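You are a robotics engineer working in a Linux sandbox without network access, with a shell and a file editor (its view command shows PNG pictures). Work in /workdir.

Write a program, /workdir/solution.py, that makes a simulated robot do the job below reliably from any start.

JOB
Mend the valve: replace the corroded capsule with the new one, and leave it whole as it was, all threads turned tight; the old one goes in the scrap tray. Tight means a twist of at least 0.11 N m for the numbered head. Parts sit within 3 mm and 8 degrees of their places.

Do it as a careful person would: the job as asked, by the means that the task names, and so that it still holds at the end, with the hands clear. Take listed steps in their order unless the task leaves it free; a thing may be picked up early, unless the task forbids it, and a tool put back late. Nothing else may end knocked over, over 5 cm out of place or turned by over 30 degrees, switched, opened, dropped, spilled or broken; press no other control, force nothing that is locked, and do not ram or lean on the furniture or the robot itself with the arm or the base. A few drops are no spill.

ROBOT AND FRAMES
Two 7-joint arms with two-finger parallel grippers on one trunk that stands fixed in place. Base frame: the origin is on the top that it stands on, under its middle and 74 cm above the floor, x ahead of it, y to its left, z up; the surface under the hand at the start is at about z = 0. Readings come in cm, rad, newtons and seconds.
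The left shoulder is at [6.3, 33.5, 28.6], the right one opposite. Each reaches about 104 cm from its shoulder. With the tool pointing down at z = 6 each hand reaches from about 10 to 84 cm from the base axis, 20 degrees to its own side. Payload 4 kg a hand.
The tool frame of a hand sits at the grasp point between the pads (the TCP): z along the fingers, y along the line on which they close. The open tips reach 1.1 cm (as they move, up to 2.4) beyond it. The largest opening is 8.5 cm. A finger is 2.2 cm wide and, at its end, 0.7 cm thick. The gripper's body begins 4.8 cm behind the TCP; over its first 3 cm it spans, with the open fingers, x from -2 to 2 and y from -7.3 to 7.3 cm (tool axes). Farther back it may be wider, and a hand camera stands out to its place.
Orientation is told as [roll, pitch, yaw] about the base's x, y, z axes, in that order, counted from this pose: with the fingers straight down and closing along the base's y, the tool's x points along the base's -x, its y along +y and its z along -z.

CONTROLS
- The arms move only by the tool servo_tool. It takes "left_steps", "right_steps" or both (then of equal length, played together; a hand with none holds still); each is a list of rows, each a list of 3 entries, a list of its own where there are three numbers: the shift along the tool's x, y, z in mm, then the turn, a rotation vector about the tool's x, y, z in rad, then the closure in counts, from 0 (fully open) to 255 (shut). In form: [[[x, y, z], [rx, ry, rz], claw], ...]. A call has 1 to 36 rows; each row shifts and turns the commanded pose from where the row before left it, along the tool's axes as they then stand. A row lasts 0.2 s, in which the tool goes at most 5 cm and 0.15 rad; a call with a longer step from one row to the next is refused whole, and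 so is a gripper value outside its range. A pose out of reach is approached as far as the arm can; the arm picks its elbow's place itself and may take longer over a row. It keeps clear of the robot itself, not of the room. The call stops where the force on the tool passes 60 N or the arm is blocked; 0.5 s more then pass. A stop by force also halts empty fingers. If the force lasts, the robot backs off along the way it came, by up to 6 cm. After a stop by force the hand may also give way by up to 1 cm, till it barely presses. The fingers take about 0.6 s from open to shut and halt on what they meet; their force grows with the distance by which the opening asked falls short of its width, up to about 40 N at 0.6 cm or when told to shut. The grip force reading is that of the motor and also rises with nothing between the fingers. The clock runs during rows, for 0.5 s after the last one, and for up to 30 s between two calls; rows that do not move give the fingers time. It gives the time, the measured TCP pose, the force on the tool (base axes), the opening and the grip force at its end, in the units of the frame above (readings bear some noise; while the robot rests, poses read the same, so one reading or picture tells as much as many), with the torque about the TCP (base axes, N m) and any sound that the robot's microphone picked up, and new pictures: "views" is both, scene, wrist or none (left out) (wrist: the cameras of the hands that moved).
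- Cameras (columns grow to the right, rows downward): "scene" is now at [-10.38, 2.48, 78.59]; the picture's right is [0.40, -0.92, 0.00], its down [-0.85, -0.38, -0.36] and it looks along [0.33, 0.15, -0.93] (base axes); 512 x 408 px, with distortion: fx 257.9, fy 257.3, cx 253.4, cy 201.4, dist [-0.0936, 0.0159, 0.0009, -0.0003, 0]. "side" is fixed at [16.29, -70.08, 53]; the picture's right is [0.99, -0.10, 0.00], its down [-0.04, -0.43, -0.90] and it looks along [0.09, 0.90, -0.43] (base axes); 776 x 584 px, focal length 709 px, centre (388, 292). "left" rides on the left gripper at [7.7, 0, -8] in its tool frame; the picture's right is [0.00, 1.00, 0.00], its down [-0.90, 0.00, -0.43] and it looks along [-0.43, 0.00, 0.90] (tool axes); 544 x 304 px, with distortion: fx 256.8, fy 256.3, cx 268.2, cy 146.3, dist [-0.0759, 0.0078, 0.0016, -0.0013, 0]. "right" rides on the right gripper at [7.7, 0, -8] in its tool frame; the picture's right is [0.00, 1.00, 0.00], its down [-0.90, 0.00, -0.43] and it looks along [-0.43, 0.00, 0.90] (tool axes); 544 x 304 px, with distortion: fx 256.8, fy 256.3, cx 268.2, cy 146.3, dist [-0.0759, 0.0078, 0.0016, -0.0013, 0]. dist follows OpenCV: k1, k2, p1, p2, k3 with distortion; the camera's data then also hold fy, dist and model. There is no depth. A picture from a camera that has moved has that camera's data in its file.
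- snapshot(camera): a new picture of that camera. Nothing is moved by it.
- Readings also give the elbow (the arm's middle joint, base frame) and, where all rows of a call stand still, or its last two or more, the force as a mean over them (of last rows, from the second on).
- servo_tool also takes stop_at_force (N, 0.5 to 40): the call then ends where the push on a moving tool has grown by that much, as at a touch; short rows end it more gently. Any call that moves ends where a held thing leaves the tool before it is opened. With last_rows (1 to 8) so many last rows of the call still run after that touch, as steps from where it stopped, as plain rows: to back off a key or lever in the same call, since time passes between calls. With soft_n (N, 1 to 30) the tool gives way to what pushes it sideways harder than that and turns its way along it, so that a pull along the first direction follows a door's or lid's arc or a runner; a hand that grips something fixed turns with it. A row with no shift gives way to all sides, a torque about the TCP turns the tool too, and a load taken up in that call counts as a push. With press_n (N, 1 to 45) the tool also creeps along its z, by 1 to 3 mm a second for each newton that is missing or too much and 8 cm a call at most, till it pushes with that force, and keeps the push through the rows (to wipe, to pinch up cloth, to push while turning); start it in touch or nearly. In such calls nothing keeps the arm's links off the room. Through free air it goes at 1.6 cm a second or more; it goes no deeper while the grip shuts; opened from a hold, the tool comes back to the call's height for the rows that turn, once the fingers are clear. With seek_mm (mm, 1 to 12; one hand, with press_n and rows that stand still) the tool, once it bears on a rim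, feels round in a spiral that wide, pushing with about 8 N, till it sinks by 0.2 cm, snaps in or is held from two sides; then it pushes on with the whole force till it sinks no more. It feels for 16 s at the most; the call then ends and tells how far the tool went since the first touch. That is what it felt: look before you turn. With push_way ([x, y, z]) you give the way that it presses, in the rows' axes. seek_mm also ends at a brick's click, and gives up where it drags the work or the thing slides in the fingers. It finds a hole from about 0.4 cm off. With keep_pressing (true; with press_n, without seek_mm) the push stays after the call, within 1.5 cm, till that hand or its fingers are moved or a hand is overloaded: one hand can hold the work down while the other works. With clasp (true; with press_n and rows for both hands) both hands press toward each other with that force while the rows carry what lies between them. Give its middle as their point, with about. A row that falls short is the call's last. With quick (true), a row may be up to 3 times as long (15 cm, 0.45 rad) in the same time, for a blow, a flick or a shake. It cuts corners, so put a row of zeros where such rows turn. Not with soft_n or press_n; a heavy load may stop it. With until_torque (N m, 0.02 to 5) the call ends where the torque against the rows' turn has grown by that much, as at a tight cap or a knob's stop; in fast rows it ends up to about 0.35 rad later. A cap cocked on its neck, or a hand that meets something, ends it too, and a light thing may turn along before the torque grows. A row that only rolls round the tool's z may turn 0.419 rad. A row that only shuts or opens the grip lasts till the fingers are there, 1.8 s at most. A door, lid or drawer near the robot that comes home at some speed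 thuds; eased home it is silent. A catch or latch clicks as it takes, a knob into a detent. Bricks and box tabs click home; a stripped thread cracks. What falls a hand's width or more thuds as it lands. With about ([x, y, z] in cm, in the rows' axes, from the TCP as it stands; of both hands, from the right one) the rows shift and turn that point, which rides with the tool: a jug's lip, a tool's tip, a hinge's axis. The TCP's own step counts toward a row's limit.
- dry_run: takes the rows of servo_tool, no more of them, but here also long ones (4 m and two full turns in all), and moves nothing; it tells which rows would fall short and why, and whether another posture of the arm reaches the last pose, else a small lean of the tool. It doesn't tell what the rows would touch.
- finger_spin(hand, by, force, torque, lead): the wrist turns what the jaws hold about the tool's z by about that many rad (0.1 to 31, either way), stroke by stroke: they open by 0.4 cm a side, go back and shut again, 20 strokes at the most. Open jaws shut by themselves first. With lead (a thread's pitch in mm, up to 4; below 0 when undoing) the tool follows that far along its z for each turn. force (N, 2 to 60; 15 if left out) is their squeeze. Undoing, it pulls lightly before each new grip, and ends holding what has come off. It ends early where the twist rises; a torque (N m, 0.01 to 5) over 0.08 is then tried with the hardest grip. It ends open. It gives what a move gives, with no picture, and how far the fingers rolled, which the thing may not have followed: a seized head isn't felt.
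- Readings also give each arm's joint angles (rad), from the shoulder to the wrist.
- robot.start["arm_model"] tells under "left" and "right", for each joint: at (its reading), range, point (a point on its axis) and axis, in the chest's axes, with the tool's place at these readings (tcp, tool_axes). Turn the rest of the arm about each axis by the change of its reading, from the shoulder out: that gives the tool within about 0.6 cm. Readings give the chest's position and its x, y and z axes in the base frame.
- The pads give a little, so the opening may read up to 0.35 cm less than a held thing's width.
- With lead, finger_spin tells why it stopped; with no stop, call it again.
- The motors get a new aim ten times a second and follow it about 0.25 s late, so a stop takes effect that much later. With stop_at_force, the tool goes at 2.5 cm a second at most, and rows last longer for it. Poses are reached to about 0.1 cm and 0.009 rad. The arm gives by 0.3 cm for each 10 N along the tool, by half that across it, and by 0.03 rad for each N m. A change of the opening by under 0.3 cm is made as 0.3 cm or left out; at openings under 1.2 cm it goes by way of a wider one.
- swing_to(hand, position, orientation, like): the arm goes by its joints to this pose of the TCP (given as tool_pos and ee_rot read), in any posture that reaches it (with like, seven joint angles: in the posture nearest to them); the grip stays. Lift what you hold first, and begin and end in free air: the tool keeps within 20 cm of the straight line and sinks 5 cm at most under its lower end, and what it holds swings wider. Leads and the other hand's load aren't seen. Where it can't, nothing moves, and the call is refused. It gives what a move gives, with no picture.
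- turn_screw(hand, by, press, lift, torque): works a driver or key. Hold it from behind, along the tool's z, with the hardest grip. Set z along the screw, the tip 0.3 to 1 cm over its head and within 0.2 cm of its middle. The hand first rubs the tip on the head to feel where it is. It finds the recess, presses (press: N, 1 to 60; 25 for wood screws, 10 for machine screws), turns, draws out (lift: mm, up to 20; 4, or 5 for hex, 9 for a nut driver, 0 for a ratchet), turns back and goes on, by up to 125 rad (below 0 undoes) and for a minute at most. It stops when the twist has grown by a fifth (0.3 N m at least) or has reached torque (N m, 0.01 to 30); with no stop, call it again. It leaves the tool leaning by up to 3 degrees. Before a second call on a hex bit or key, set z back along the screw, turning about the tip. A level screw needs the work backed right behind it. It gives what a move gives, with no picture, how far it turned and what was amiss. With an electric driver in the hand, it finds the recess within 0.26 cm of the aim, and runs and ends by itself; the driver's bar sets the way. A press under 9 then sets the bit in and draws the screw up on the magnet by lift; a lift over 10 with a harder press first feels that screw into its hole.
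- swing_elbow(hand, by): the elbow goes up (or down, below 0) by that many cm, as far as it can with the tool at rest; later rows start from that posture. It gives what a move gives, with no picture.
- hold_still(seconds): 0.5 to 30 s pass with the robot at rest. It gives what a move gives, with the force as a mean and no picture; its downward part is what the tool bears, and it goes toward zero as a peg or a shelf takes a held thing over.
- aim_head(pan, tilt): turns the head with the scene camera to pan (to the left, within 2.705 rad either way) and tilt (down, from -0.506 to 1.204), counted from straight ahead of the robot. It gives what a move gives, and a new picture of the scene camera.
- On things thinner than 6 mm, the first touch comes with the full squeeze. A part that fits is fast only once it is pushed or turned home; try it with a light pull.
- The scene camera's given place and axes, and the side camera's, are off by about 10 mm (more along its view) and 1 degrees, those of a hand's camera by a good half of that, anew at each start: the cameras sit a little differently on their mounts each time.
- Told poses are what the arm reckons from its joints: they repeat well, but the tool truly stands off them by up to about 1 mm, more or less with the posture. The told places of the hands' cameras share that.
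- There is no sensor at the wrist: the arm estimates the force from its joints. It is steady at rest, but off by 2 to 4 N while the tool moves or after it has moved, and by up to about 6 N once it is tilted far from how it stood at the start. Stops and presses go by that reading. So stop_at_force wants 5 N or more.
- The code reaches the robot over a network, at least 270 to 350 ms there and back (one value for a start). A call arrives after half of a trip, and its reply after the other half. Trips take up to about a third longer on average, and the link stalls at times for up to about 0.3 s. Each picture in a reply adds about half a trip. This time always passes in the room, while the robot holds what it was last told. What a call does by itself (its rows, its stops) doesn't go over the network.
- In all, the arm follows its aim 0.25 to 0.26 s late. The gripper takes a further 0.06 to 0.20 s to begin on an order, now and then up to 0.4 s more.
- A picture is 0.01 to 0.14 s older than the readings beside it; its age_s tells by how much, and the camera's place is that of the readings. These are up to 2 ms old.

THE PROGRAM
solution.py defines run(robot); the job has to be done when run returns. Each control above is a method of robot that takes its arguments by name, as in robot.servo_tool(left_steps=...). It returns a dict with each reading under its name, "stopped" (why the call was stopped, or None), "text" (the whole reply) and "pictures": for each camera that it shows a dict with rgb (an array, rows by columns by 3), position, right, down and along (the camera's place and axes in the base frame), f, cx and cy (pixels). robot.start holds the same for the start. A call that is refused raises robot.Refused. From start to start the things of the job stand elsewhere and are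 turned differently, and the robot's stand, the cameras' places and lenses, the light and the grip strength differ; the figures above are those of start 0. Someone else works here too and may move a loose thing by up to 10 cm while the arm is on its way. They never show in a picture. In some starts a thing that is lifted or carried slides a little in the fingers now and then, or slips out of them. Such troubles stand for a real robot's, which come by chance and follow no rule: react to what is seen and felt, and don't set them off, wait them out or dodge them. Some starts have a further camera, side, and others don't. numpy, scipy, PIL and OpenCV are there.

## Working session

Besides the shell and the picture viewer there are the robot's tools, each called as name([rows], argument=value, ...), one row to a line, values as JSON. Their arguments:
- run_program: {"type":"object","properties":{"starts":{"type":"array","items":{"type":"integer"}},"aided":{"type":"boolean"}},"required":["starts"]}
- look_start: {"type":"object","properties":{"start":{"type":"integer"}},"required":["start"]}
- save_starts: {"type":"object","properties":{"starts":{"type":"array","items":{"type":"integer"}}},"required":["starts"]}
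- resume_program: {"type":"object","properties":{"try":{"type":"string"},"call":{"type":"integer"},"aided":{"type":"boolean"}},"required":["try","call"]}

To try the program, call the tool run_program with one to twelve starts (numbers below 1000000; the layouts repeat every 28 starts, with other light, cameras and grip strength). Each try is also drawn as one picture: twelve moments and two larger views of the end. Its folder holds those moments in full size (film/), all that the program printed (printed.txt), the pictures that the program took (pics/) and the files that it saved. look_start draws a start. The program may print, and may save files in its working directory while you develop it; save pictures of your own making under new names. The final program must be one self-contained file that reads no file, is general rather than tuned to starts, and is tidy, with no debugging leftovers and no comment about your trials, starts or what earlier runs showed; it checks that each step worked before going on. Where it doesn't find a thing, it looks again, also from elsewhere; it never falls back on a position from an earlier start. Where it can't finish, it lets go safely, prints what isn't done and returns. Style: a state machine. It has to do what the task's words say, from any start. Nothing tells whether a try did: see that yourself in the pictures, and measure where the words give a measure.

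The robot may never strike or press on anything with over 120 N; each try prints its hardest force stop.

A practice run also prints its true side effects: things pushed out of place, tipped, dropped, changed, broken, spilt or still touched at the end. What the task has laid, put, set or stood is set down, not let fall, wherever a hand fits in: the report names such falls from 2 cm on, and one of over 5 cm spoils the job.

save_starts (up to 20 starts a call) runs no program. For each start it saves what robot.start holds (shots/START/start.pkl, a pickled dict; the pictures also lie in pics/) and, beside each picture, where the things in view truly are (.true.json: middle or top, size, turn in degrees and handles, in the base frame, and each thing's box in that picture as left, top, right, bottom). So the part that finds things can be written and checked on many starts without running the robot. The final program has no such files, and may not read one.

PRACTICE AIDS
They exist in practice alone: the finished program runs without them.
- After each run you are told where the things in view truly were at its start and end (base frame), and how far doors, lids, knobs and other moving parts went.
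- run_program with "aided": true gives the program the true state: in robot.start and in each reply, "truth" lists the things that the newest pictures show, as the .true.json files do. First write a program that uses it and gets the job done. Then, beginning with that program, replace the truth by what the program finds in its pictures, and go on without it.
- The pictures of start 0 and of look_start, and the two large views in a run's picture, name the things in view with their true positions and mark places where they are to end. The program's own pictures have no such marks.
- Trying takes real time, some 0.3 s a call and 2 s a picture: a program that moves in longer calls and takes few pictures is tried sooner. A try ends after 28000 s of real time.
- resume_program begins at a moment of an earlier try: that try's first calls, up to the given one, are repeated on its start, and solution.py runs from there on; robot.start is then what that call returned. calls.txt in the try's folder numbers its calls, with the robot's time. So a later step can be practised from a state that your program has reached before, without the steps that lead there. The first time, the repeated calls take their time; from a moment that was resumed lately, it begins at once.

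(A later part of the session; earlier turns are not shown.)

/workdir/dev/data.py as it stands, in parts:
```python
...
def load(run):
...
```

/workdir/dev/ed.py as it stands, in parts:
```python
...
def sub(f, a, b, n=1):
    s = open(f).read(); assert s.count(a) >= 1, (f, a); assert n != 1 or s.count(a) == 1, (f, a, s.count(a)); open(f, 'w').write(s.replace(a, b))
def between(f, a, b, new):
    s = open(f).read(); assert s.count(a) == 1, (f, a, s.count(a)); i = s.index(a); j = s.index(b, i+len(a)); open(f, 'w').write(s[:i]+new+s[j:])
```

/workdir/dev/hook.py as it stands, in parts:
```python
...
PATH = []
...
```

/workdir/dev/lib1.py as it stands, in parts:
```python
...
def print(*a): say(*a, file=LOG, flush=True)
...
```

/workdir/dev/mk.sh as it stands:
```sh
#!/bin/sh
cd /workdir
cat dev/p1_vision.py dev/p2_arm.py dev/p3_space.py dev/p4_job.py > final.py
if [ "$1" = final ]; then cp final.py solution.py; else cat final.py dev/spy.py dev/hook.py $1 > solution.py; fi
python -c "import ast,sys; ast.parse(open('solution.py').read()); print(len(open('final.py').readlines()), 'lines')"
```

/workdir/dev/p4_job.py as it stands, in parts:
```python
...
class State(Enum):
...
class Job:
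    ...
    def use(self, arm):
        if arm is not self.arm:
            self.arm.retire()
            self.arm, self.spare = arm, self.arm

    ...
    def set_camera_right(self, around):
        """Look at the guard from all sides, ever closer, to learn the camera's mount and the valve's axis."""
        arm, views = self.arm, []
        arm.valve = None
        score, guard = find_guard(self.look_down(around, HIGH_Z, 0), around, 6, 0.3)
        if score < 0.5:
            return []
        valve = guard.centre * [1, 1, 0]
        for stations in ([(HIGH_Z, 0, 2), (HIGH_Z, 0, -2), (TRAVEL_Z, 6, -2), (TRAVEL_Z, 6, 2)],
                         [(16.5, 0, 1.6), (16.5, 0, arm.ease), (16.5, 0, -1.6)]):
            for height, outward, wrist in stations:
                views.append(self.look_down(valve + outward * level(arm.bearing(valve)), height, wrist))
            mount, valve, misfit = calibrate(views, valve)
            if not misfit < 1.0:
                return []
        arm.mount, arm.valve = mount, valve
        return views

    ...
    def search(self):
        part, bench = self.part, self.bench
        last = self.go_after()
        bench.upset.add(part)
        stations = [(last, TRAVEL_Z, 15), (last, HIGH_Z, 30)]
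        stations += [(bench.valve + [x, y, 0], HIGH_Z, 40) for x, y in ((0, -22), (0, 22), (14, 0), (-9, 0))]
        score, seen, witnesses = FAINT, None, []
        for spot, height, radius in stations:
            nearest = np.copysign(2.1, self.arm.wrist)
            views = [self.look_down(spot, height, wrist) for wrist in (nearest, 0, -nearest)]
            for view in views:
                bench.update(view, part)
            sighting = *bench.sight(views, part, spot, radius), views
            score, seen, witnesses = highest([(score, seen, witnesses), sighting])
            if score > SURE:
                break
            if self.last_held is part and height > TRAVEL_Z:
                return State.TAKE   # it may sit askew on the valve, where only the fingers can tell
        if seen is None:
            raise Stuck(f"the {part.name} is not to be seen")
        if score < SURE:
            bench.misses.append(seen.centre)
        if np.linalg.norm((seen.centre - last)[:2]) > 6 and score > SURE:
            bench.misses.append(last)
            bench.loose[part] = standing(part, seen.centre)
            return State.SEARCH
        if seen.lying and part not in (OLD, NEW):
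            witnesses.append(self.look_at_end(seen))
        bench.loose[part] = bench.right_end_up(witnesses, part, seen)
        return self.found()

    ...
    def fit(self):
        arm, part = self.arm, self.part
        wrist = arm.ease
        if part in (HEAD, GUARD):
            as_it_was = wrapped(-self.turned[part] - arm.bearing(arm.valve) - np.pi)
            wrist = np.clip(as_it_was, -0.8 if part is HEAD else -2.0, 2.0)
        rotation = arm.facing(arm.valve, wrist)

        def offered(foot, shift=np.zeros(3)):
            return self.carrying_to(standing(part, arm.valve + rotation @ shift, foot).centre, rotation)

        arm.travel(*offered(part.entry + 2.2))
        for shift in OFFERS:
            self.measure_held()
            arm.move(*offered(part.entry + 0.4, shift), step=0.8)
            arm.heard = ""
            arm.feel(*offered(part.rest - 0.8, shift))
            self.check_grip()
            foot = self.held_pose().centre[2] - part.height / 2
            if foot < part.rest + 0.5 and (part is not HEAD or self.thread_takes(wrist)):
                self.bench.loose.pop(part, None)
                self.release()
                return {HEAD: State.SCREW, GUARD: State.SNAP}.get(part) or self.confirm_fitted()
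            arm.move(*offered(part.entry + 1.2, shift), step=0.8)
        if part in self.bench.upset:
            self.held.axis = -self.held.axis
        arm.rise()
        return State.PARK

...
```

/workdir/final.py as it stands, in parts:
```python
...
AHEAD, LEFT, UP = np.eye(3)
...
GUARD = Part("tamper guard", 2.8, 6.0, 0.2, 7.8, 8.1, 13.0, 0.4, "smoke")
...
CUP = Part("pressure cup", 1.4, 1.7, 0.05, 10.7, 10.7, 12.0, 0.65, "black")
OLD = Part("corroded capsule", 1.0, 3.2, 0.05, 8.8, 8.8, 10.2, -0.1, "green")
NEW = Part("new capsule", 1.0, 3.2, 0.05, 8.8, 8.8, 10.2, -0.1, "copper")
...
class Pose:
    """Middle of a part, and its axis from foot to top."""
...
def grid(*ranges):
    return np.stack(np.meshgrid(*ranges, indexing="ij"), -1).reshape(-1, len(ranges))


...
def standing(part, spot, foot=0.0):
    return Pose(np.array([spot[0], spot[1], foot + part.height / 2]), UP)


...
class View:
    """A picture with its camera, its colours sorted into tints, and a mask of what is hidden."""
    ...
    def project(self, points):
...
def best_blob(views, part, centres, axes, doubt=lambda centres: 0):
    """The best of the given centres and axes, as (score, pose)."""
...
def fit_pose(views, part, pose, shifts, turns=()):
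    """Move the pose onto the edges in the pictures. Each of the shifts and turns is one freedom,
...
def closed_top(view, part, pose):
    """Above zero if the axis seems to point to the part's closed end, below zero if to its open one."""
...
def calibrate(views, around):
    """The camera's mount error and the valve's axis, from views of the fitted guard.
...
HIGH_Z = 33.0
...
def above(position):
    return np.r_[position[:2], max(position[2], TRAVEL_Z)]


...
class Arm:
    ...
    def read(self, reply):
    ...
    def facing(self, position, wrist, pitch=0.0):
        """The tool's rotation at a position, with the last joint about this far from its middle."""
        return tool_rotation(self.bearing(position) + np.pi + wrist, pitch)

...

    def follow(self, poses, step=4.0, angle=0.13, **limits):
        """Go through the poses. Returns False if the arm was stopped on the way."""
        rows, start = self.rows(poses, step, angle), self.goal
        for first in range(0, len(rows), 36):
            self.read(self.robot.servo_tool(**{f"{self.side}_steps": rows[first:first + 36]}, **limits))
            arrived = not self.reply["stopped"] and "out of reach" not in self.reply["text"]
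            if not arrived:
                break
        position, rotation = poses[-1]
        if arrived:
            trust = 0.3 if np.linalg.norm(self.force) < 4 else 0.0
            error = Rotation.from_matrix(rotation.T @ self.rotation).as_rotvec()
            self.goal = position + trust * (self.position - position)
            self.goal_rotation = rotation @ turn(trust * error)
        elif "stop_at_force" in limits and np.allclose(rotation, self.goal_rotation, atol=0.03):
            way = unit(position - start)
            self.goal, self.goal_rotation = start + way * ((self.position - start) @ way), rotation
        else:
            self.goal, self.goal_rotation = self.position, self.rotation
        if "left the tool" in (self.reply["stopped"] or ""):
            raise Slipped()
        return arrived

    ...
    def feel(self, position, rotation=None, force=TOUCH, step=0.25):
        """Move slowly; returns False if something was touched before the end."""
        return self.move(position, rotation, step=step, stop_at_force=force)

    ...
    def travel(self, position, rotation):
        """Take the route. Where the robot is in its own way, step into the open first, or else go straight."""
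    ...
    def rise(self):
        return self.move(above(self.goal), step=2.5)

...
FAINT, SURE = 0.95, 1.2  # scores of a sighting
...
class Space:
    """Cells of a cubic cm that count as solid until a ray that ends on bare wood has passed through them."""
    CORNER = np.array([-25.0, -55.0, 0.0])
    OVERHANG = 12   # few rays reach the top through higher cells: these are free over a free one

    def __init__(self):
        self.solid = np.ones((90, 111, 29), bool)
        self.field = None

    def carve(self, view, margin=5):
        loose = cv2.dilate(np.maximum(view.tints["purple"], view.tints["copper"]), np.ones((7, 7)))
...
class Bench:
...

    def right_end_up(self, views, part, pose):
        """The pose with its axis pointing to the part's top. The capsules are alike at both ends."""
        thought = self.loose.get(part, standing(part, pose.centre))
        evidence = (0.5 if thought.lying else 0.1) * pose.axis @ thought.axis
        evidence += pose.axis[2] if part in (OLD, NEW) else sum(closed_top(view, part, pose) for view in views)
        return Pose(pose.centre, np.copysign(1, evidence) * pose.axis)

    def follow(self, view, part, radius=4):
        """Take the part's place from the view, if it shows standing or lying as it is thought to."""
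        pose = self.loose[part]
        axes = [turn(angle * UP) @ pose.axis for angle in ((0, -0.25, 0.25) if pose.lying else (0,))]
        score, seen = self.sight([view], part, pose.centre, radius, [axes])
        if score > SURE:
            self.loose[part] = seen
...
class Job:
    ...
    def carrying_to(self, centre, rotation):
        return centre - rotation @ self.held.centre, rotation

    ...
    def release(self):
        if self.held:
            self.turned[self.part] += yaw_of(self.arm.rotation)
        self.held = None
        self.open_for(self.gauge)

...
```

```bash
cd /workdir && cat > dev/t_314.py <<'E'
import json, sys, cv2, numpy as np
exec(open('/workdir/final.py').read())
np.set_printoptions(precision=2, suppress=True, linewidth=200)
def pic(run, name):
    p = json.load(open(f'/workdir/runs/{run}/pics/{name}.json')); p['rgb'] = cv2.imread(f'/workdir/runs/{run}/pics/{name}.png')[..., ::-1]
    return p
run = '037_start314'
vs = [View(pic(run, n + '_left')) for n in '040 044 046 050 052 055 057'.split()]
mount, valve, mis = calibrate(vs, np.array([23, -1, 0.])); print(mount, valve, mis)
tiles = []
for n in '079 296 304 306 308 310 313 315 317 319 321 328'.split():
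    v = View(pic(run, n + '_left'), mount)
    span = np.arange(-5, 5, .25); centres = grid(span, span, [3.0]) + [16, -14, 0]
    blob, pose = best_blob([v], GUARD, centres, [UP])
    if pose is None: print(n, None); continue
    edge, fit = fit_pose([v], GUARD, pose, [AHEAD, LEFT])
    print(n, round(blob, 2), round(edge, 2), fit.centre, round(float(closed_top(v, GUARD, fit)), 2))
    c = v.project(fit.centre).astype(int); pad = lambda a: np.pad(a, ((60, 60), (60, 60), (0, 0)))[c[1]:c[1]+120, c[0]:c[0]+120]
    tiles.append(np.vstack([pad(v.rgb[..., ::-1]), pad(np.dstack([v.tints['smoke']*255]*3))]).astype(np.uint8))
cv2.imwrite('/workdir/v/g314.png', np.hstack(tiles))
E
python dev/t_314.py
```

```text
[-0.05  0.01  0.33  0.01 -0.01 -0.01] [22.97 -1.06  0.  ] 0.3185324840696791
079 0.78 0.42 [ 16.71 -13.12   3.  ] -0.3
296 0.81 0.66 [ 16.12 -14.01   3.  ] -0.03
304 0.9 0.4 [ 17.03 -14.2    3.  ] -0.3
306 0.71 0.63 [ 16.12 -14.04   3.  ] -0.15
308 0.25 0.47 [ 16.29 -13.74   3.  ] -0.24
310 0.11 0.16 [13.25 -9.12  3.  ] -0.3
313 0.72 0.73 [ 16.11 -13.97   3.  ] -0.19
315 0.57 0.71 [ 16.1  -13.94   3.  ] -0.21
317 0.95 0.95 [ 16.13 -13.99   3.  ] -0.21
319 0.63 0.53 [ 16.12 -13.97   3.  ] -0.14
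321 0.74 0.58 [ 16.19 -14.03   3.  ] -0.1
328 0.72 0.52 [ 16.07 -13.95   3.  ] -0.06
```

View /workdir/v/g314.png

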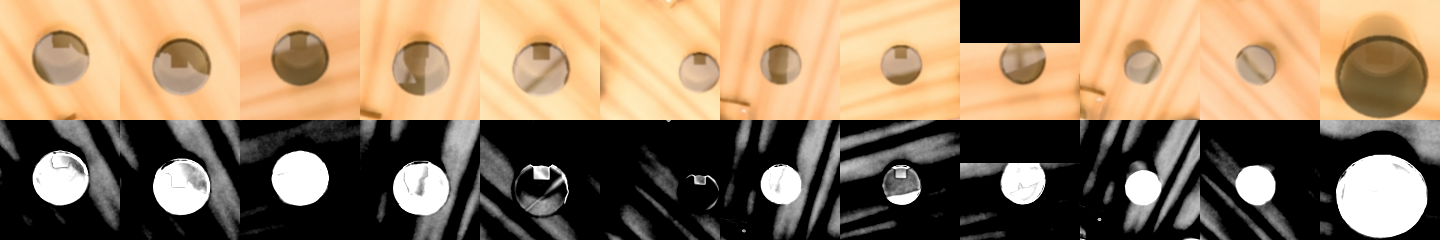

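```bash
cd /workdir && cat dev/ed.py dev/drop.py && grep -n "upset" dev/p*.py
```

```text
p1, p2, p3, p4 = ('/workdir/dev/'+n for n in ('p1_vision.py', 'p2_arm.py', 'p3_space.py', 'p4_job.py'))
def sub(f, a, b, n=1):
    s = open(f).read(); assert s.count(a) >= 1, (f, a); assert n != 1 or s.count(a) == 1, (f, a, s.count(a)); open(f, 'w').write(s.replace(a, b))
def between(f, a, b, new):
    s = open(f).read(); assert s.count(a) == 1, (f, a, s.count(a)); i = s.index(a); j = s.index(b, i+len(a)); open(f, 'w').write(s[:i]+new+s[j:])


# ======== development only: deliberate drops
import random as _random
_RNG = _random.Random(); _DROPS = Counter(); _follow = Arm.follow; P_DROP = 0.35
def _dropping(self, poses, step=4.0, angle=0.13, **limits):
    job = JOB
    key = job.part, OLD in job.fitted or job.part is OLD
    carrying = job.held and job.part not in job.fitted and PATH[-1][:4] in ('park', 'scra', 'fit')
    rows = self.rows(poses, step, angle)
    if carrying and self.goal[2] > 20 and len(rows) > 3 and _DROPS[key] < 1 and _RNG.random() < (P_DROP if len(poses) > 1 else .3):
        _DROPS[key] += 1
        k = _RNG.randrange(1, min(len(rows)-1, 30 if len(poses) > 1 else 18))
        rows = rows[:k+2]
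        for r in rows[k:]: r[2] = max(0, r[2]-55)
        self.read(self.robot.servo_tool(**{f"{self.side}_steps": rows}))
        self.goal, self.goal_rotation = self.position, self.rotation
        self.opening = self.width
        log('   DROP', job.part.name, self.position); PATH.append('DROP')
        raise Slipped()
    return _follow(self, poses, step, angle, **limits)
Arm.follow = _dropping
dev/p3_space.py:71:        self.upset = set()  # parts that may not stand upright
dev/p3_space.py:110:        if part in self.upset:
dev/p4_job.py:466:        if part in bench.upset or part not in bench.loose:
dev/p4_job.py:478:        bench.upset.add(part)
dev/p4_job.py:593:        if part in self.bench.upset:
dev/p4_job.py:657:        self.bench.upset.add(part)
```

```bash
cd /workdir && cat > /tmp/e.py <<'E'
import sys; sys.path.insert(0, '/workdir/dev')
from ed import *
sub(p3, "        self.upset = set()  # parts that may not stand upright\n",
        "        self.upset = {}     # parts that have fallen, each with how firmly it is known which end is its top\n")
between(p3, "    def right_end_up(self, views, part, pose):", "    def follow(self", '''    def right_end_up(self, views, part, pose):
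        """The pose with its axis pointing to the part's top, by these views and by all that was seen since it fell.
        The capsules are alike at both ends."""
        if pose.lying:
            self.upset.setdefault(part, 0.0)
        if part in (OLD, NEW) or part not in self.upset:
            return pose
        thought = self.loose.get(part, standing(part, pose.centre))
        evidence = self.upset[part] * pose.axis @ thought.axis + sum(closed_top(view, part, pose) for view in views)
        self.upset[part] = float(np.clip(abs(evidence), 0.3 * bool(views), 1.0))
        return Pose(pose.centre, np.copysign(1, evidence) * pose.axis)

''')
sub(p3, "np.array([-25.0, -55.0, 0.0])", "np.array([-25.0, -80.0, 0.0])")
sub(p3, "np.ones((90, 111, 29), bool)", "np.ones((90, 161, 29), bool)")
sub(p4, "        bench.upset.add(part)\n        stations", "        stations")
sub(p4, """        score, seen, witnesses = FAINT, None, []
        for spot, height, radius in stations:
""", """        stations += [(np.array([20, y * self.arm.sign, 0]), HIGH_Z, 30) for y in (-60, 60)]
        score, seen, witnesses = FAINT, None, []
        for spot, height, radius in stations:
            if spot[1] * self.arm.sign > 50:
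                self.use(self.spare)
""")
sub(p4, "            bench.loose[part] = standing(part, seen.centre)\n            return State.SEARCH",
        "            bench.loose[part] = bench.right_end_up([], part, seen)\n            return State.SEARCH")
sub(p4, """            self.held.axis = -self.held.axis
""", """            self.held.axis = -self.held.axis    # it does not go on, so it is the wrong way up
            self.bench.upset[part] = 1.0
""")
sub(p4, "        self.bench.upset.add(part)\n", "        self.bench.upset[part] = 0.1\n")
E
python /tmp/e.py && grep -n "def search(self)" -A 34 dev/p4_job.py
```

```text
475:    def search(self):
476-        part, bench = self.part, self.bench
477-        last = self.go_after()
478-        stations = [(last, TRAVEL_Z, 15), (last, HIGH_Z, 30)]
479-        stations += [(bench.valve + [x, y, 0], HIGH_Z, 40) for x, y in ((0, -22), (0, 22), (14, 0), (-9, 0))]
480-        stations += [(np.array([20, y * self.arm.sign, 0]), HIGH_Z, 30) for y in (-60, 60)]
481-        score, seen, witnesses = FAINT, None, []
482-        for spot, height, radius in stations:
483-            if spot[1] * self.arm.sign > 50:
484-                self.use(self.spare)
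485-            nearest = np.copysign(2.1, self.arm.wrist)
486-            views = [self.look_down(spot, height, wrist) for wrist in (nearest, 0, -nearest)]
487-            for view in views:
488-                bench.update(view, part)
489-            sighting = *bench.sight(views, part, spot, radius), views
490-            score, seen, witnesses = highest([(score, seen, witnesses), sighting])
491-            if score > SURE:
492-                break
493-            if self.last_held is part and height > TRAVEL_Z:
494-                return State.TAKE   # it may sit askew on the valve, where only the fingers can tell
495-        if seen is None:
496-            raise Stuck(f"the {part.name} is not to be seen")
497-        if score < SURE:
498-            bench.misses.append(seen.centre)
499-        if np.linalg.norm((seen.centre - last)[:2]) > 6 and score > SURE:
500-            bench.misses.append(last)
501-            bench.loose[part] = bench.right_end_up([], part, seen)
502-            return State.SEARCH
503-        if seen.lying and part not in (OLD, NEW):
504-            witnesses.append(self.look_at_end(seen))
505-        bench.loose[part] = bench.right_end_up(witnesses, part, seen)
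506-        return self.found()
507-
508-    def look_at_end(self, pose):
509-        """A view of that end of a lying part which points away from the shoulder."""
```

```bash
cd /workdir && cat > dev/far.py <<'E'


# ======== development only: one part is put far out to the side and forgotten
_FAR = []; _fit0 = Job.fit
def _fit(self):
    if self.part is (NEW if JOB.bench.valve[1] > 0 else CUP) and not _FAR and JOB.bench.valve[0] > 21:
        _FAR.append(1); arm = self.arm; PATH.append('FAR')
        spot = np.array([9.0, -64.0 * arm.sign, 0])
        position, rotation = self.carrying_to(standing(self.part, spot).centre, arm.facing(spot, 0))
        arm.travel(above(position), rotation); arm.feel(position + 0.8 * UP, step=0.5); arm.feel(position - UP)
        self.release(); arm.rise(); self.last_held = None
        self.bench.loose[self.part] = standing(self.part, arm.valve + [8, -10 * arm.sign, 0]); self.bench.upset[self.part] = 0.1
        return State.FIND
    return _fit0(self)
Job.fit = _fit
E
cat dev/drop.py dev/far.py > dev/dropfar.py && sh dev/mk.sh dev/dropfar.py
```

```text
1442 lines
```

run_program(starts=[224,314,313,309,311,316], aided=true)

```text
start 224: the program ran to its end; ended at 661 s after 243 calls; force stops 0; side effects: rv old on the floor; rv old was dropped, not set down; picture: runs/039_start224/film.png
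truly, at the start (base frame, cm): capsule middle [31.3, 9.0, 1.6], turned -56.0 degrees; numbered head middle [23.0, 9.0, 10.9], turned -90.0 degrees; tamper guard middle [23.0, 9.0, 10.8], turned -90.0 degrees; scrap top [18.2, -3.4, 0.4], turned -100.0 degrees; leaflet middle [56.0, -2.5, 13.3], turned -77.0 degrees; white lead plug middle [24.8, 25.6, 0.7], turned -180.0 degrees; black lead plug middle [29.6, 41.4, 0.7], turned 180.0 degrees; scrap tray middle [18.2, -3.4, 1.1], turned -100.0 degrees; white lead middle [24.6, 37.0, 0.3]; yellow lead plug middle [20.0, 29.7, 0.7], turned 180.0 degrees; white lead plug middle [24.8, 48.5, 0.7], turned 0.0 degrees
truly, at the end (base frame, cm): 
Stopped: the corroded capsule is not to be seen. Not done: put the corroded capsule in the scrap tray; fit the new capsule; fit the pressure cup; fit the numbered head; fit the tamper guard.
surv take park DROP reco:tam find:tam sear:tam take unsc park DROP reco:num find:num sear:num take park DROP reco:pre find:pre sear:pre sear:pre take scra DROP reco:cor find:cor sear:cor take reco:cor find:cor sear:cor

start 314: the program ran to its end; ended at 1321 s after 634 calls; force stops 0; side effects: rv guard on the floor; picture: runs/039_start314/film.png
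truly, at the start (base frame, cm): capsule middle [14.1, 5.9, 1.6], turned -123.0 degrees; numbered head middle [23.0, -1.0, 10.9], turned -90.0 degrees; tamper guard middle [23.0, -1.0, 10.8], turned -90.0 degrees; scrap top [34.5, -7.9, 0.4], turned -99.0 degrees; leaflet middle [55.4, -10.7, 13.3], turned -92.0 degrees; scrap tray middle [34.5, -7.9, 1.1], turned -99.0 degrees; white lead plug middle [24.8, 15.6, 0.7], turned -180.0 degrees; black lead plug middle [29.6, 31.4, 0.7], turned 180.0 degrees; white lead middle [24.6, 27.0, 0.3]; yellow lead plug middle [20.0, 19.7, 0.7], turned 180.0 degrees
truly, at the end (base frame, cm): capsule middle [14.1, 5.9, 1.6], turned -123.0 degrees; numbered head middle [23.0, -1.0, 10.9], turned -90.0 degrees; tamper guard middle [-24.8, -60.2, -71.2], turned 173.0 degrees; scrap top [34.5, -7.9, 0.4], turned -99.0 degrees; grey lead plug middle [24.8, 47.3, 0.7], turned 180.0 degrees
truly, parts that move: utility room door lever turns from 0 (shut) to 40 (open) degrees: -0 at the start, -0 to -0 on the way, -0 at the end
Stopped: the corroded capsule is out of reach. Not done: put the corroded capsule in the scrap tray; fit the new capsule; fit the pressure cup; fit the numbered head; fit the tamper guard.
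surv take park DROP reco:tam find:tam sear:tam take reco:tam find:tam sear:tam take reco:num take reco:num take reco:num take reco:num take reco:num take reco:num take reco:num take reco:num find:num sear:num take reco:pre find:pre sear:pre sear:pre sear:pre take reco:cor find:cor sear:cor pick

start 313: the program ran to its end; ended at 1553 s after 593 calls; force stops 0; side effects: none; picture: runs/039_start313/film.png
truly, at the start (base frame, cm): capsule middle [8.3, 12.2, 1.6], turned 175.0 degrees; numbered head middle [23.0, 4.0, 10.9], turned -90.0 degrees; tamper guard middle [23.0, 4.0, 10.8], turned -90.0 degrees; scrap top [21.0, -6.9, 0.4], turned 99.0 degrees; leaflet middle [58.2, -1.4, 13.3], turned -83.0 degrees; black lead plug middle [29.6, 36.4, 0.7], turned 180.0 degrees; white lead plug middle [24.8, 20.6, 0.7], turned -180.0 degrees; white lead middle [24.6, 32.0, 0.3]; yellow lead plug middle [20.0, 24.7, 0.7], turned 180.0 degrees; white lead plug middle [24.8, 43.5, 0.7], turned 0.0 degrees; scrap tray middle [21.0, -6.9, 1.1], turned 99.0 degrees
truly, at the end (base frame, cm): capsule middle [23.0, 4.0, 10.4], turned -35.0 degrees; numbered head middle [23.0, 4.0, 10.9], turned -6.0 degrees; tamper guard middle [23.0, 4.0, 10.8], turned -90.0 degrees; corroded capsule middle [20.9, -6.9, 2.0], turned -84.0 degrees; scrap top [21.0, -6.9, 0.4], turned 99.0 degrees; grey lead plug middle [24.8, 52.3, 0.7], turned 180.0 degrees; white lead plug middle [24.8, 43.5, 0.7], turned 0.0 degrees
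The valve is mended, and the corroded capsule is in the scrap tray.
surv take park take unsc park DROP reco:num find:num sear:num take park DROP reco:pre find:pre sear:pre take scra find:new pick FAR reco:new find:new sear:new pick park DROP reco:new find:new sear:new pick park find:new sear:new pick fit find:pre sear:pre pick park DROP reco:pre find:pre sear:pre sear:pre pick park find:pre sear:pre pick park find:pre sear:pre pick fit find:num sear:num pick fit DROP reco:num find:num sear:num pick park find:num sear:num pick park find:num sear:num pick fit scre find:tam pick fit snap insp

start 309: the program ran to its end; ended at 2213 s after 1289 calls; force stops 0; side effects: none; picture: runs/039_start309/film.png
truly, at the start (base frame, cm): capsule middle [36.3, -7.0, 1.6], turned -63.0 degrees; numbered head middle [23.0, -6.0, 10.9], turned -90.0 degrees; tamper guard middle [23.0, -6.0, 10.8], turned -90.0 degrees; scrap top [26.3, -20.0, 0.4], turned -62.0 degrees; leaflet middle [54.0, -12.3, 13.3], turned -80.0 degrees; scrap tray middle [26.3, -20.0, 1.1], turned -62.0 degrees; folded teal t-shirt middle [60.8, -55.0, 3.1], turned 1.0 degrees; folded blue t-shirt middle [60.5, -55.9, 1.0], turned -1.0 degrees
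truly, at the end (base frame, cm): capsule middle [23.0, -6.1, 10.4], turned -20.0 degrees; pressure cup middle [41.8, 8.6, 0.9], turned -91.0 degrees; numbered head middle [13.1, -18.0, 2.1], turned -120.0 degrees; tamper guard middle [9.3, -8.0, 2.8], turned -171.0 degrees; corroded capsule middle [26.1, -20.1, 1.4], turned -93.0 degrees; scrap top [26.2, -20.0, 0.4], turned -62.0 degrees; grey lead plug middle [24.8, 42.3, 0.7], turned 180.0 degrees
Stopped: step SEARCH keeps failing. Not done: fit the pressure cup; fit the numbered head; fit the tamper guard.
surv take park DROP reco:tam find:tam sear:tam take unsc park take park DROP reco:pre find:pre sear:pre sear:pre take scra DROP reco:cor find:cor sear:cor sear:cor pick reco:cor find:cor sear:cor sear:cor pick scra find:new pick sear:new sear:new pick fit find:pre sear:pre pick park DROP reco:pre find:pre sear:pre sear:pre pick sear:pre pick sear:pre pick sear:pre pick sear:pre pick sear:pre pick sear:pre pick sear:pre pick reco:pre find:pre sear:pre pick sear:pre pick sear:pre pick sear:pre pick sear:pre pick sear:pre pick sear:pre pick sear:pre pick

start 311: the program ran to its end; ended at 2035 s after 1839 calls; force stops 0; side effects: rv dial on the floor; picture: runs/039_start311/film.png
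truly, at the start (base frame, cm): capsule middle [15.5, 10.9, 1.6], turned 171.0 degrees; numbered head middle [23.0, 9.0, 10.9], turned -90.0 degrees; tamper guard middle [23.0, 9.0, 10.8], turned -90.0 degrees; scrap top [24.8, -5.5, 0.4], turned -78.0 degrees; leaflet middle [53.4, 1.2, 13.3], turned -89.0 degrees; black lead plug middle [29.6, 41.4, 0.7], turned 180.0 degrees; scrap tray middle [24.8, -5.5, 1.1], turned -78.0 degrees; white lead middle [24.6, 37.0, 0.3]; white lead plug middle [24.8, 25.6, 0.7], turned -180.0 degrees
truly, at the end (base frame, cm): capsule middle [43.6, -27.6, 1.6], turned 121.0 degrees; pressure cup middle [12.0, -12.1, 0.9], turned -120.0 degrees; numbered head middle [-37.1, 73.4, -71.7], turned -84.0 degrees; tamper guard middle [31.9, -16.0, 3.0], turned -120.0 degrees; corroded capsule middle [24.7, -5.7, 1.4], turned 171.0 degrees; scrap top [24.9, -5.4, 0.4], turned -77.0 degrees; grey lead plug middle [24.8, 57.3, 0.7], turned 180.0 degrees; white lead plug middle [24.8, 48.5, 0.7], turned 0.0 degrees; black lead plug middle [29.6, 41.4, 0.7], turned 180.0 degrees
Stopped: step PARK keeps failing. Not done: fit the new capsule; fit the pressure cup; fit the numbered head; fit the tamper guard.
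surv take park DROP reco:tam take park take unsc park DROP reco:num find:num sear:num take reco:num find:num sear:num take park take scra DROP reco:cor find:cor sear:cor sear:cor pick scra find:new pick FAR find:new sear:new sear:new pick reco:new find:new sear:new pick fit DROP reco:new find:new sear:new sear:new pick park find:new sear:new pick fit park park park park park park park park park find:new sear:new pick fit park park park park park park park park park park park

start 316: the program ran to its end; ended at 1899 s after 710 calls; force stops 0; side effects: bb black lead b was pushed out of place; picture: runs/039_start316/film.png
truly, at the start (base frame, cm): capsule middle [22.1, 8.7, 1.6], turned 53.0 degrees; numbered head middle [23.0, -1.0, 10.9], turned -90.0 degrees; tamper guard middle [23.0, -1.0, 10.8], turned -90.0 degrees; scrap top [16.7, -14.0, 0.4], turned -81.0 degrees; leaflet middle [57.0, -8.4, 13.3], turned -84.0 degrees; white lead plug middle [24.8, 15.6, 0.7], turned -180.0 degrees; black lead plug middle [29.6, 31.4, 0.7], turned -180.0 degrees; white lead middle [24.6, 27.0, 0.3]; yellow lead plug middle [20.0, 19.7, 0.7], turned -180.0 degrees; scrap tray middle [16.7, -14.0, 1.1], turned -81.0 degrees
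truly, at the end (base frame, cm): capsule middle [23.1, -1.0, 10.4], turned -122.0 degrees; numbered head middle [23.0, -1.0, 10.9], turned -94.0 degrees; tamper guard middle [23.0, -1.0, 10.8], turned -70.0 degrees; corroded capsule middle [16.8, -14.0, 2.0], turned -70.0 degrees; scrap top [16.7, -14.0, 0.4], turned -81.0 degrees; grey lead plug middle [24.8, 47.3, 0.7], turned -180.0 degrees
The valve is mended, and the corroded capsule is in the scrap tray.
surv take park take unsc park take park DROP reco:pre find:pre sear:pre sear:pre take scra find:new pick fit find:pre sear:pre pick park DROP reco:pre find:pre sear:pre pick FAR find:pre sear:pre pick park find:pre sear:pre take reco:pre find:pre sear:pre pick fit find:num pick fit scre find:tam pick fit DROP reco:tam find:tam sear:tam sear:tam pick sear:tam pick park find:tam sear:tam pick park find:tam sear:tam pick park find:tam sear:tam pick park find:tam sear:tam pick fit snap insp
```

```bash
cd /workdir && cp dev/final_037.py solution.py && sed -n 1,75p runs/039_start314/log.txt | cut -c1-230
```

```text
      T 0 capsule [14.1, 5.9, 1.6] -123.0 0
      T 0 numbered head [23.0, -1.0, 10.9] -90.0 0
      T 0 tamper guard [23.0, -1.0, 10.8] -90.0 0
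      T 0 scrap tray [34.5, -7.9, 1.1] -99.0 0
== 0 SURVEY  left 0.0
   SW 16 swing_elbow r 53.2 [25.3, 3.86, 21.99] [18.11, -23.01, 67.62] [0.728, 0.391, -0.49, 1.721, 0.202, 1.082, 1.813] 
   cal right [-0.08 -0.03 -0.3   0.01  0.    0.  ] [23.   -1.03  0.  ] [-0.   -0.03]
   cal left [-0.    0.02  0.34  0.01 -0.   -0.01] [22.97 -1.06  0.  ] [-0.03 -0.06]
== 44 CHOOSE  left 131.3
== 44 TAKE tamper guard left 131.3
      T 49 tamper guard [23.1, -1.0, 13.3] -90.0 0
   # 49 l 146.5 [23.03, -1.07, 14.95] [0.0, 0.0, 1.218] F [2.9, -0.5, -1.2] Mz -0.2 w 5.52  ['heard: pop']
      T 50 tamper guard [23.0, -1.0, 20.4] -90.0 0
      T 51 tamper guard [23.0, -1.0, 20.5] -90.0 0
   held [-0.01  0.    1.5 ] [ 0.  0. -1.] err [ 0.05  0.04 -0.03]
== 51 PARK tamper guard left 148.0
   plan -0.5 [ 15.99 -14.01   4.5   -0.8    0.     0.64   5.6    1.5    1.47   5.25] call 52
      T 53 tamper guard [16.1, -14.0, 20.4] -104.0 0
   held [-0.01  0.    1.51] [ 0. -0. -1.] err [ 0.07  0.03 -0.1 ]
      T 55 tamper guard [0.8, -9.5, 3.7] -177.0 117
   # 55 l 156.1 [16.1, -13.99, 18.56] [-0.002, 0.0, 0.974] F [0.5, -0.1, 0.5] Mz 0.21 w 6.72  ['heard: thud']
   DROP tamper guard [ 16.1  -13.99  18.56]
== 55 RECOVER tamper guard left 156.1
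      T 56 tamper guard [-22.7, -43.6, -67.6] -111.0 172
      T 57 tamper guard [-24.8, -60.2, -71.2] 173.0 90
   release [ 16.1  -14.    14.09] twist 0.02 wrist -0.8
   on_valve tamper guard False
   on_valve tamper guard False
== 63 FIND tamper guard left 169.7
== 63 SEARCH tamper guard left 169.7
   sight tamper 3 15 0.36 [ 11.01 -17.8    2.8    1.    -0.01   0.  ] err [35.81 42.4  74.  ] tilt 90
   sight tamper 3 30 0.77 [ -9.63 -17.04   2.8    1.     0.01   0.  ] err [15.17 43.16 74.  ] tilt 90
== 75 TAKE tamper guard left 201.7
== 79 RECOVER tamper guard left 219.2
   on_valve tamper guard False
   on_valve tamper guard False
== 87 FIND tamper guard left 232.7
== 87 SEARCH tamper guard left 232.7
   sight tamper 3 15 0.57 [26.81 -0.72  2.8  -0.69  0.72  0.  ] err [51.61 59.48 74.  ] tilt 90
   sight tamper 3 30 0.89 [39.05 20.07  2.8  -0.03  1.    0.  ] err [63.85 80.27 74.  ] tilt 90
   SW 105 swing_elbow l 285.1 [23.02, -20.03, 32.96] [18.5, 11.1, 62.3] [1.077, 0.649, -0.417, 0.915, 0.246, 1.618, 1.967] 
   sight tamper 3 40 0.54 [ 55.39 -42.23   2.8    0.79   0.62   0.  ] err [80.19 17.97 74.  ] tilt 90
   sight tamper 3 40 1.03 [39.17 48.74  2.8   1.    0.    0.  ] err [ 63.97 108.94  74.  ] tilt 90
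   SW 118 swing_elbow l 332.9 [37.09, -1.05, 33.04] [20.7, 25.6, 67.31] [0.501, 0.408, -0.511, 1.321, 0.195, 1.459, 1.943] 
   sight tamper 3 40 0.88 [38.73 18.7   2.8  -0.86  0.52  0.  ] err [63.53 78.9  74.  ] tilt 90
   sight tamper 3 40 0.94 [-9.65 31.24  3.    0.    0.    1.  ] err [15.15 91.44 74.2 ] tilt 90
   sight tamper 3 30 0.61 [-6.81 61.96  2.8   0.    1.    0.  ] err [ 17.99 122.16  74.  ] tilt 90
   SW 138 swing_elbow r 407.3 [19.93, -59.93, 33.04] [-1.41, -37.6, 69.79] [0.436, -0.222, 1.314, 1.822, 0.218, 1.382, 1.836] 
   sight tamper 3 30 0.57 [ -1.54 -67.26   2.8   -0.     1.     0.  ] err [23.26 -7.06 74.  ] tilt 90
   # 141 r 419.7 [56.24, -9.82, 32.99] [0.001, 0.002, -3.035] F [-1.1, -0.2, -2.1] Mz 0.09 w 8.52  ['right hand out of reach, approached as far as the arm can: row 3 (row 3: joint 1 at its end (1 is at the shoulder); short by 2.5 
   # 143 r 422.1 [50.86, -6.78, 32.93] [0.003, 0.001, -3.035] F [-0.9, 0.7, -0.8] Mz -0.06 w 8.52  ['right hand out of reach, approached as far as the arm can: row 2 (row 2: joint 1 at its end (1 is at the shoulder); short by 1.8 
   # 144 r 423.2 [50.81, -6.69, 32.95] [-0.006, 0.002, -3.044] F [-0.3, 2.9, -0.1] Mz 0.12 w 8.52  ['right hand out of reach, approached as far as the arm can: row 1 (row 1: joint 1 at its end (1 is at the shoulder); short by 3.7 
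   SW 145 swing_elbow r 424.4 [50.8, -6.68, 32.94] [37.0, -34.3, 57.0] [3.06, -0.845, 1.681, 1.14, 0.86, 1.77, -0.993] 
== 146 CHOOSE tamper guard right 424.4
== 146 TAKE numbered head right 424.4
   SW 148 swing_elbow r 427.7 [50.8, -6.68, 32.94] [37.0, -34.3, 57.0] [3.06, -0.843, 1.681, 1.14, 0.86, 1.77, -0.993] 
   # 149 r 428.9 [50.92, -6.79, 32.94] [-0.005, 0.002, -3.053] F [-0.6, 2.8, 0.1] Mz 0.07 w 6.24  ['right hand out of reach, approached as far as the arm can: row 2 (row 2: joint 1 at its end (1 is at the shoulder); short by 2.6 c
   # 150 r 430.3 [46.37, -4.78, 32.97] [-0.007, 0.005, -3.053] F [-0.2, 0.6, -0.4] Mz 0.02 w 6.24  ['right hand out of reach, approached as far as the arm can: row 2 (row 2: joint 1 at its end (1 is at the shoulder); short by 1.1 
   # 151 r 431.5 [46.46, -4.94, 33.07] [-0.007, 0.005, -3.053] F [-0.5, 1.9, -0.5] Mz 0.09 w 6.24  ['right hand out of reach, approached as far as the arm can: row 2 (row 2: joint 1 at its end (1 is at the shoulder); short by 2.5 
   # 152 r 433.5 [31.54, -2.56, 26.06] [-0.009, 0.0, 2.976] F [-0.4, 1.1, -1.2] Mz 0.16 w 6.24  ['right hand out of reach, approached as far as the arm can: row 5 (row 5: joint 1 at its end (1 is at the shoulder); short by 2.2 cm 
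   SW 153 swing_elbow r 434.8 [31.58, -2.55, 26.06] [30.81, -33.82, 62.61] [3.061, -0.644, 1.656, 1.745, 0.656, 1.372, -1.693] 
== 153 RECOVER numbered head right 434.8
   # 158 r 441.9 [31.55, -2.67, 26.12] [-0.009, 0.0, 3.005] F [0.3, 2.0, -2.0] Mz -0.01 w 6.24  ['right hand out of reach, approached as far as the arm can: row 2 (row 2: joint 1 at its end (1 is at the shoulder); short by 0.5 cm 
   # 159 r 443.1 [32.14, -2.38, 26.18] [-0.014, -0.002, 3.004] F [-1.1, 1.8, -0.9] Mz 0.0 w 6.24  ['right hand out of reach, approached as far as the arm can: row 1 (row 1: joint 1 at its end (1 is at the shoulder); short by 2.4 c
   # 160 r 444.8 [31.32, -2.17, 26.4] [-0.019, 0.01, -3.051] F [0.2, 1.1, -1.9] Mz 0.1 w 6.24  ['right hand out of reach, approached as far as the arm can: row 4 (row 4: joint 1 at its end (1 is at the shoulder); short by 0.7 cm a
   # 161 r 446.1 [30.54, -2.02, 25.92] [-0.024, 0.014, -2.86] F [0.5, 1.4, -1.6] Mz 0.28 w 6.24  ['right hand out of reach, approached as far as the arm can: row 2 (row 2: joint 1 at its end (1 is at the shoulder); short by 0.5 cm
   SW 162 swing_elbow r 447.5 [30.54, -2.05, 26.02] [29.19, -33.59, 63.71] [3.061, -0.599, 1.679, 1.773, 0.62, 1.314, -1.239] 
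   on_valve numbered head True
== 163 TAKE numbered head right 447.5
   # 165 r 450.5 [29.31, -1.85, 26.08] [-0.032, 0.017, -2.974] F [-0.3, 1.2, -1.2] Mz 0.07 w 6.24  ['right hand out of reach, approached as far as the arm can: row 3 (row 3: joint 1 at its end (1 is at the shoulder); short by 0.5 
   # 166 r 451.6 [29.8, -1.74, 26.14] [-0.031, 0.016, -2.981] F [-1.7, 1.6, -1.5] Mz 0.06 w 6.24  ['right hand out of reach, approached as far as the arm can: row 1 (row 1: joint 1 at its end (1 is at the shoulder); short by 2.4 c
   # 167 r 453.1 [28.98, -1.59, 26.24] [-0.045, 0.019, -3.047] F [-0.9, 1.4, -1.7] Mz 0.01 w 6.24  ['right hand out of reach, approached as far as the arm can: row 3 (row 3: joint 1 at its end (1 is at the shoulder); short by 1.1 
   # 168 r 454.1 [28.71, -1.64, 26.07] [-0.045, 0.019, -3.065] F [-0.8, 0.8, -0.5] Mz 0.17 w 6.24  ['right hand out of reach, approached as far as the arm can: row 1 (row 1: joint 1 at its end (1 is at the shoulder); short by 1.5 
== 168 RECOVER numbered head right 454.1
   # 173 r 461.6 [27.92, -1.55, 26.15] [-0.043, 0.03, -2.787] F [0.3, 1.3, 0.5] Mz 0.1 w 6.24  ['right hand out of reach, approached as far as the arm can: row 4 (row 4: joint 1 at its end (1 is at the shoulder); short by 0.3 cm a
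```

```bash
cd /workdir && grep -n "FAR\|== .*FIT new" runs/039_start311/log.txt | head; n=$(grep -n "== .*FIT new" runs/039_start311/log.txt | sed -n 3p | cut -d: -f1); sed -n "$((n-22)),$((n+22))p" runs/039_start311/log.txt | cut -c1-230; echo ...; n=$(grep -n "== .*PARK new" runs/039_start311/log.txt | sed -n 2p | cut -d: -f1); sed -n "$((n-3)),$((n+25))p" runs/039_start311/log.txt | cut -c1-230
```

```text
222:== 388 FIT new capsule right 1054.7
286:== 462 FIT new capsule right 1240.1
463:== 1126 FIT new capsule right 1651.2
      T 1035 capsule [37.4, -40.3, 18.1] 43.0 2
   held [-0.   -0.01  2.61] [ 0. -0.  1.] err [-0.01 -0.02  0.08]
      T 1037 capsule [37.7, -40.1, 1.6] 43.0 2
   # 1037 r 1551.6 [37.58, -40.18, 4.09] [-0.023, 0.035, -2.58] F [-0.4, 0.0, 1.5] Mz 0.09 w 1.95 stopped in row 34 (right hand): TOUCH 
      T 1038 capsule [37.7, -40.0, 1.6] 44.0 0
   release [ 37.62 -40.08  -0.12] twist -0.01 wrist 0.8
   sight new 1 4 1.94 [ 37.59 -39.99   1.6    0.     0.    -1.  ] err [-0.11  0.01  0.  ] tilt 0
== 1041 CHOOSE new capsule right 1556.6
== 1041 FIND new capsule right 1556.6
== 1041 SEARCH new capsule right 1556.6
   # 1043 l 1567.6 [47.06, -8.03, 41.77] [-0.005, -0.002, 0.468] F [0.9, 0.7, -2.1] Mz -0.22 w 3.52  ['left hand out of reach, approached as far as the arm can: row 31 (row 31: joint 6 at its end (1 is at the shoulder); short by 3
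   # 1045 l 1570.8 [39.87, -14.17, 41.72] [-0.001, -0.004, 0.173] F [-1.5, 1.2, -1.2] Mz -0.23 w 3.52  ['left hand out of reach, approached as far as the arm can: row 5 (row 5: joint 6 at its end (1 is at the shoulder); short by 0
   sight new 3 15 1.82 [ 37.83 -40.15   1.6    0.     0.     1.  ] err [ 0.13 -0.15  0.  ] tilt 0
== 1051 PICK new capsule left 1585.1
   plan -0.1 None call 1111
   # 1112 l 1611.2 [37.62, -20.01, 37.19] [0.0, 0.002, -2.082] F [0.4, 0.8, -1.5] Mz -0.23 w 3.52  ['left hand out of reach, approached as far as the arm can: row 4 (row 4: joint 6 at its end (1 is at the shoulder); short by 0.8 c
   plan -0.1 [ 37.83 -40.15   4.16   0.8    0.     0.34   2.     1.5    0.16   3.96] call 1115
   sight new 1 4 2.0 [ 37.64 -40.     1.6    0.     0.     1.  ] err [-0.06  0.    0.  ] tilt 0
      T 1123 capsule [37.6, -39.9, 1.6] 44.0 1
   held [-0.16 -0.    2.5 ] [ 0.01 -0.   -1.  ] err [-0.04  0.   -0.  ]
      T 1125 capsule [37.6, -40.0, 4.6] 44.0 1
      T 1126 capsule [37.5, -40.1, 19.6] 44.0 1
== 1126 FIT new capsule right 1651.2
      T 1127 capsule [35.3, -3.0, 19.5] 103.0 0
   # 1127 r 1655.3 [35.28, -2.96, 22.21] [0.003, 0.007, -1.53] F [-0.4, -0.3, 1.2] Mz -0.04 w 1.95  ['right hand out of reach, approached as far as the arm can: row 15 (row 15: joint 1 at its end (1 is at the shoulder); short by 0
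      T 1128 capsule [35.4, -3.0, 19.5] 103.0 0
   # 1128 r 1656.4 [35.4, -2.91, 22.25] [0.004, 0.005, -1.541] F [-0.3, -0.9, 1.8] Mz -0.07 w 1.95  ['right hand out of reach, approached as far as the arm can: row 1 (row 1: joint 1 at its end (1 is at the shoulder); short by 2.9
      T 1129 capsule [35.6, -3.0, 19.5] 103.0 0
   # 1129 r 1657.7 [35.56, -2.9, 22.25] [0.004, 0.007, -1.541] F [-0.2, -1.0, 1.7] Mz -0.06 w 1.95  ['right hand out of reach, approached as far as the arm can: row 2 (row 2: joint 1 at its end (1 is at the shoulder); short by 2.9
      T 1130 capsule [35.6, -2.9, 19.6] 103.0 0
   # 1130 r 1658.7 [35.55, -2.79, 22.34] [0.003, 0.005, -1.541] F [0.3, -1.0, 1.7] Mz -0.11 w 1.95  ['right hand out of reach, approached as far as the arm can: row 1 (row 1: joint 1 at its end (1 is at the shoulder); short by 3.6
      T 1131 capsule [35.6, -2.9, 19.6] 103.0 1
   SW 1131 swing_elbow r 1660.0 [35.56, -2.85, 22.3] [35.5, -34.19, 58.61] [3.058, -0.792, 1.655, 1.749, 0.81, 1.374, 0.044] 
   held [-0.16 -0.    2.75] [ 0.01 -0.   -1.  ] err [-0.08 -0.03  0.05]
      T 1133 capsule [35.6, -2.7, 19.5] 103.0 1
   # 1133 r 1661.8 [35.57, -2.67, 22.26] [0.012, 0.012, -1.541] F [-0.3, -0.9, 0.4] Mz -0.03 w 1.95  ['right hand out of reach, approached as far as the arm can: row 1 (row 1: joint 1 at its end (1 is at the shoulder); short by 0.
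      T 1134 capsule [35.6, -2.6, 19.5] 103.0 1
   # 1134 r 1663.1 [35.57, -2.62, 22.28] [0.012, 0.023, -1.541] F [-0.4, -1.0, 0.4] Mz -0.06 w 1.95  ['right hand out of reach, approached as far as the arm can: row 2 (row 2: joint 1 at its end (1 is at the shoulder); short by 0.
      T 1135 capsule [35.5, -2.5, 19.4] 103.0 1
   # 1135 r 1664.2 [35.44, -2.54, 22.16] [0.012, 0.021, -1.541] F [-0.4, -1.1, 0.8] Mz 0.04 w 1.95  ['right hand out of reach, approached as far as the arm can: row 1 (row 1: joint 1 at its end (1 is at the shoulder); short by 0.7
   held [-0.16 -0.    2.85] [ 0.01 -0.   -1.  ] err [-0.14 -0.03  0.09]
      T 1137 capsule [35.5, -2.3, 19.4] 103.0 2
   # 1137 r 1665.9 [35.46, -2.29, 22.16] [0.014, 0.03, -1.541] F [-0.3, -0.5, 0.4] Mz -0.04 w 1.95  ['right hand out of reach, approached as far as the arm can: row 1 (row 1: joint 1 at its end (1 is at the shoulder); short by 0.7
      T 1138 capsule [35.5, -2.2, 19.4] 103.0 2
   # 1138 r 1667.2 [35.47, -2.22, 22.13] [0.012, 0.03, -1.541] F [-0.2, -0.4, 0.3] Mz -0.03 w 1.95  ['right hand out of reach, approached as far as the arm can: row 2 (row 2: joint 1 at its end (1 is at the shoulder); short by 0.4
...
      T 535 capsule [32.9, 2.1, 17.9] 111.0 11
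   # 535 r 1320.7 [32.81, 1.59, 20.34] [0.091, 0.174, -1.393] F [-0.2, 0.3, 0.9] Mz 0.01 w 1.95  ['right hand out of reach, approached as far as the arm can: row 1 (row 1: joint 1 at its end (1 is at the shoulder); short by 0.8 cm
      T 536 capsule [33.0, 2.1, 19.6] 111.0 11
== 536 PARK new capsule right 1321.8
   plan -0.5 None call 596
      T 597 capsule [32.8, 1.7, 21.5] 111.0 11
== 598 PARK new capsule right 1348.6
   plan -0.5 None call 658
      T 659 capsule [32.7, 1.3, 23.6] 111.0 11
== 660 PARK new capsule right 1375.0
   plan -0.5 None call 720
      T 721 capsule [32.6, 0.9, 25.5] 111.0 11
      T 722 capsule [32.5, 0.9, 25.5] 111.0 11
== 722 PARK new capsule right 1401.8
   plan -0.5 None call 782
      T 783 capsule [32.5, 0.5, 27.5] 111.0 11
== 784 PARK new capsule right 1428.6
   plan -0.5 None call 844
      T 845 capsule [32.4, 0.2, 29.5] 111.0 11
      T 846 capsule [32.4, 0.2, 29.4] 111.0 11
== 846 PARK new capsule right 1455.0
   plan -0.5 None call 906
      T 907 capsule [32.2, -0.2, 31.4] 111.0 11
      T 908 capsule [32.2, -0.1, 31.4] 111.0 11
== 908 PARK new capsule right 1481.8
   plan -0.5 None call 968
      T 969 capsule [32.1, -0.5, 33.4] 111.0 11
== 970 PARK new capsule right 1508.6
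   plan -0.5 None call 1030
```

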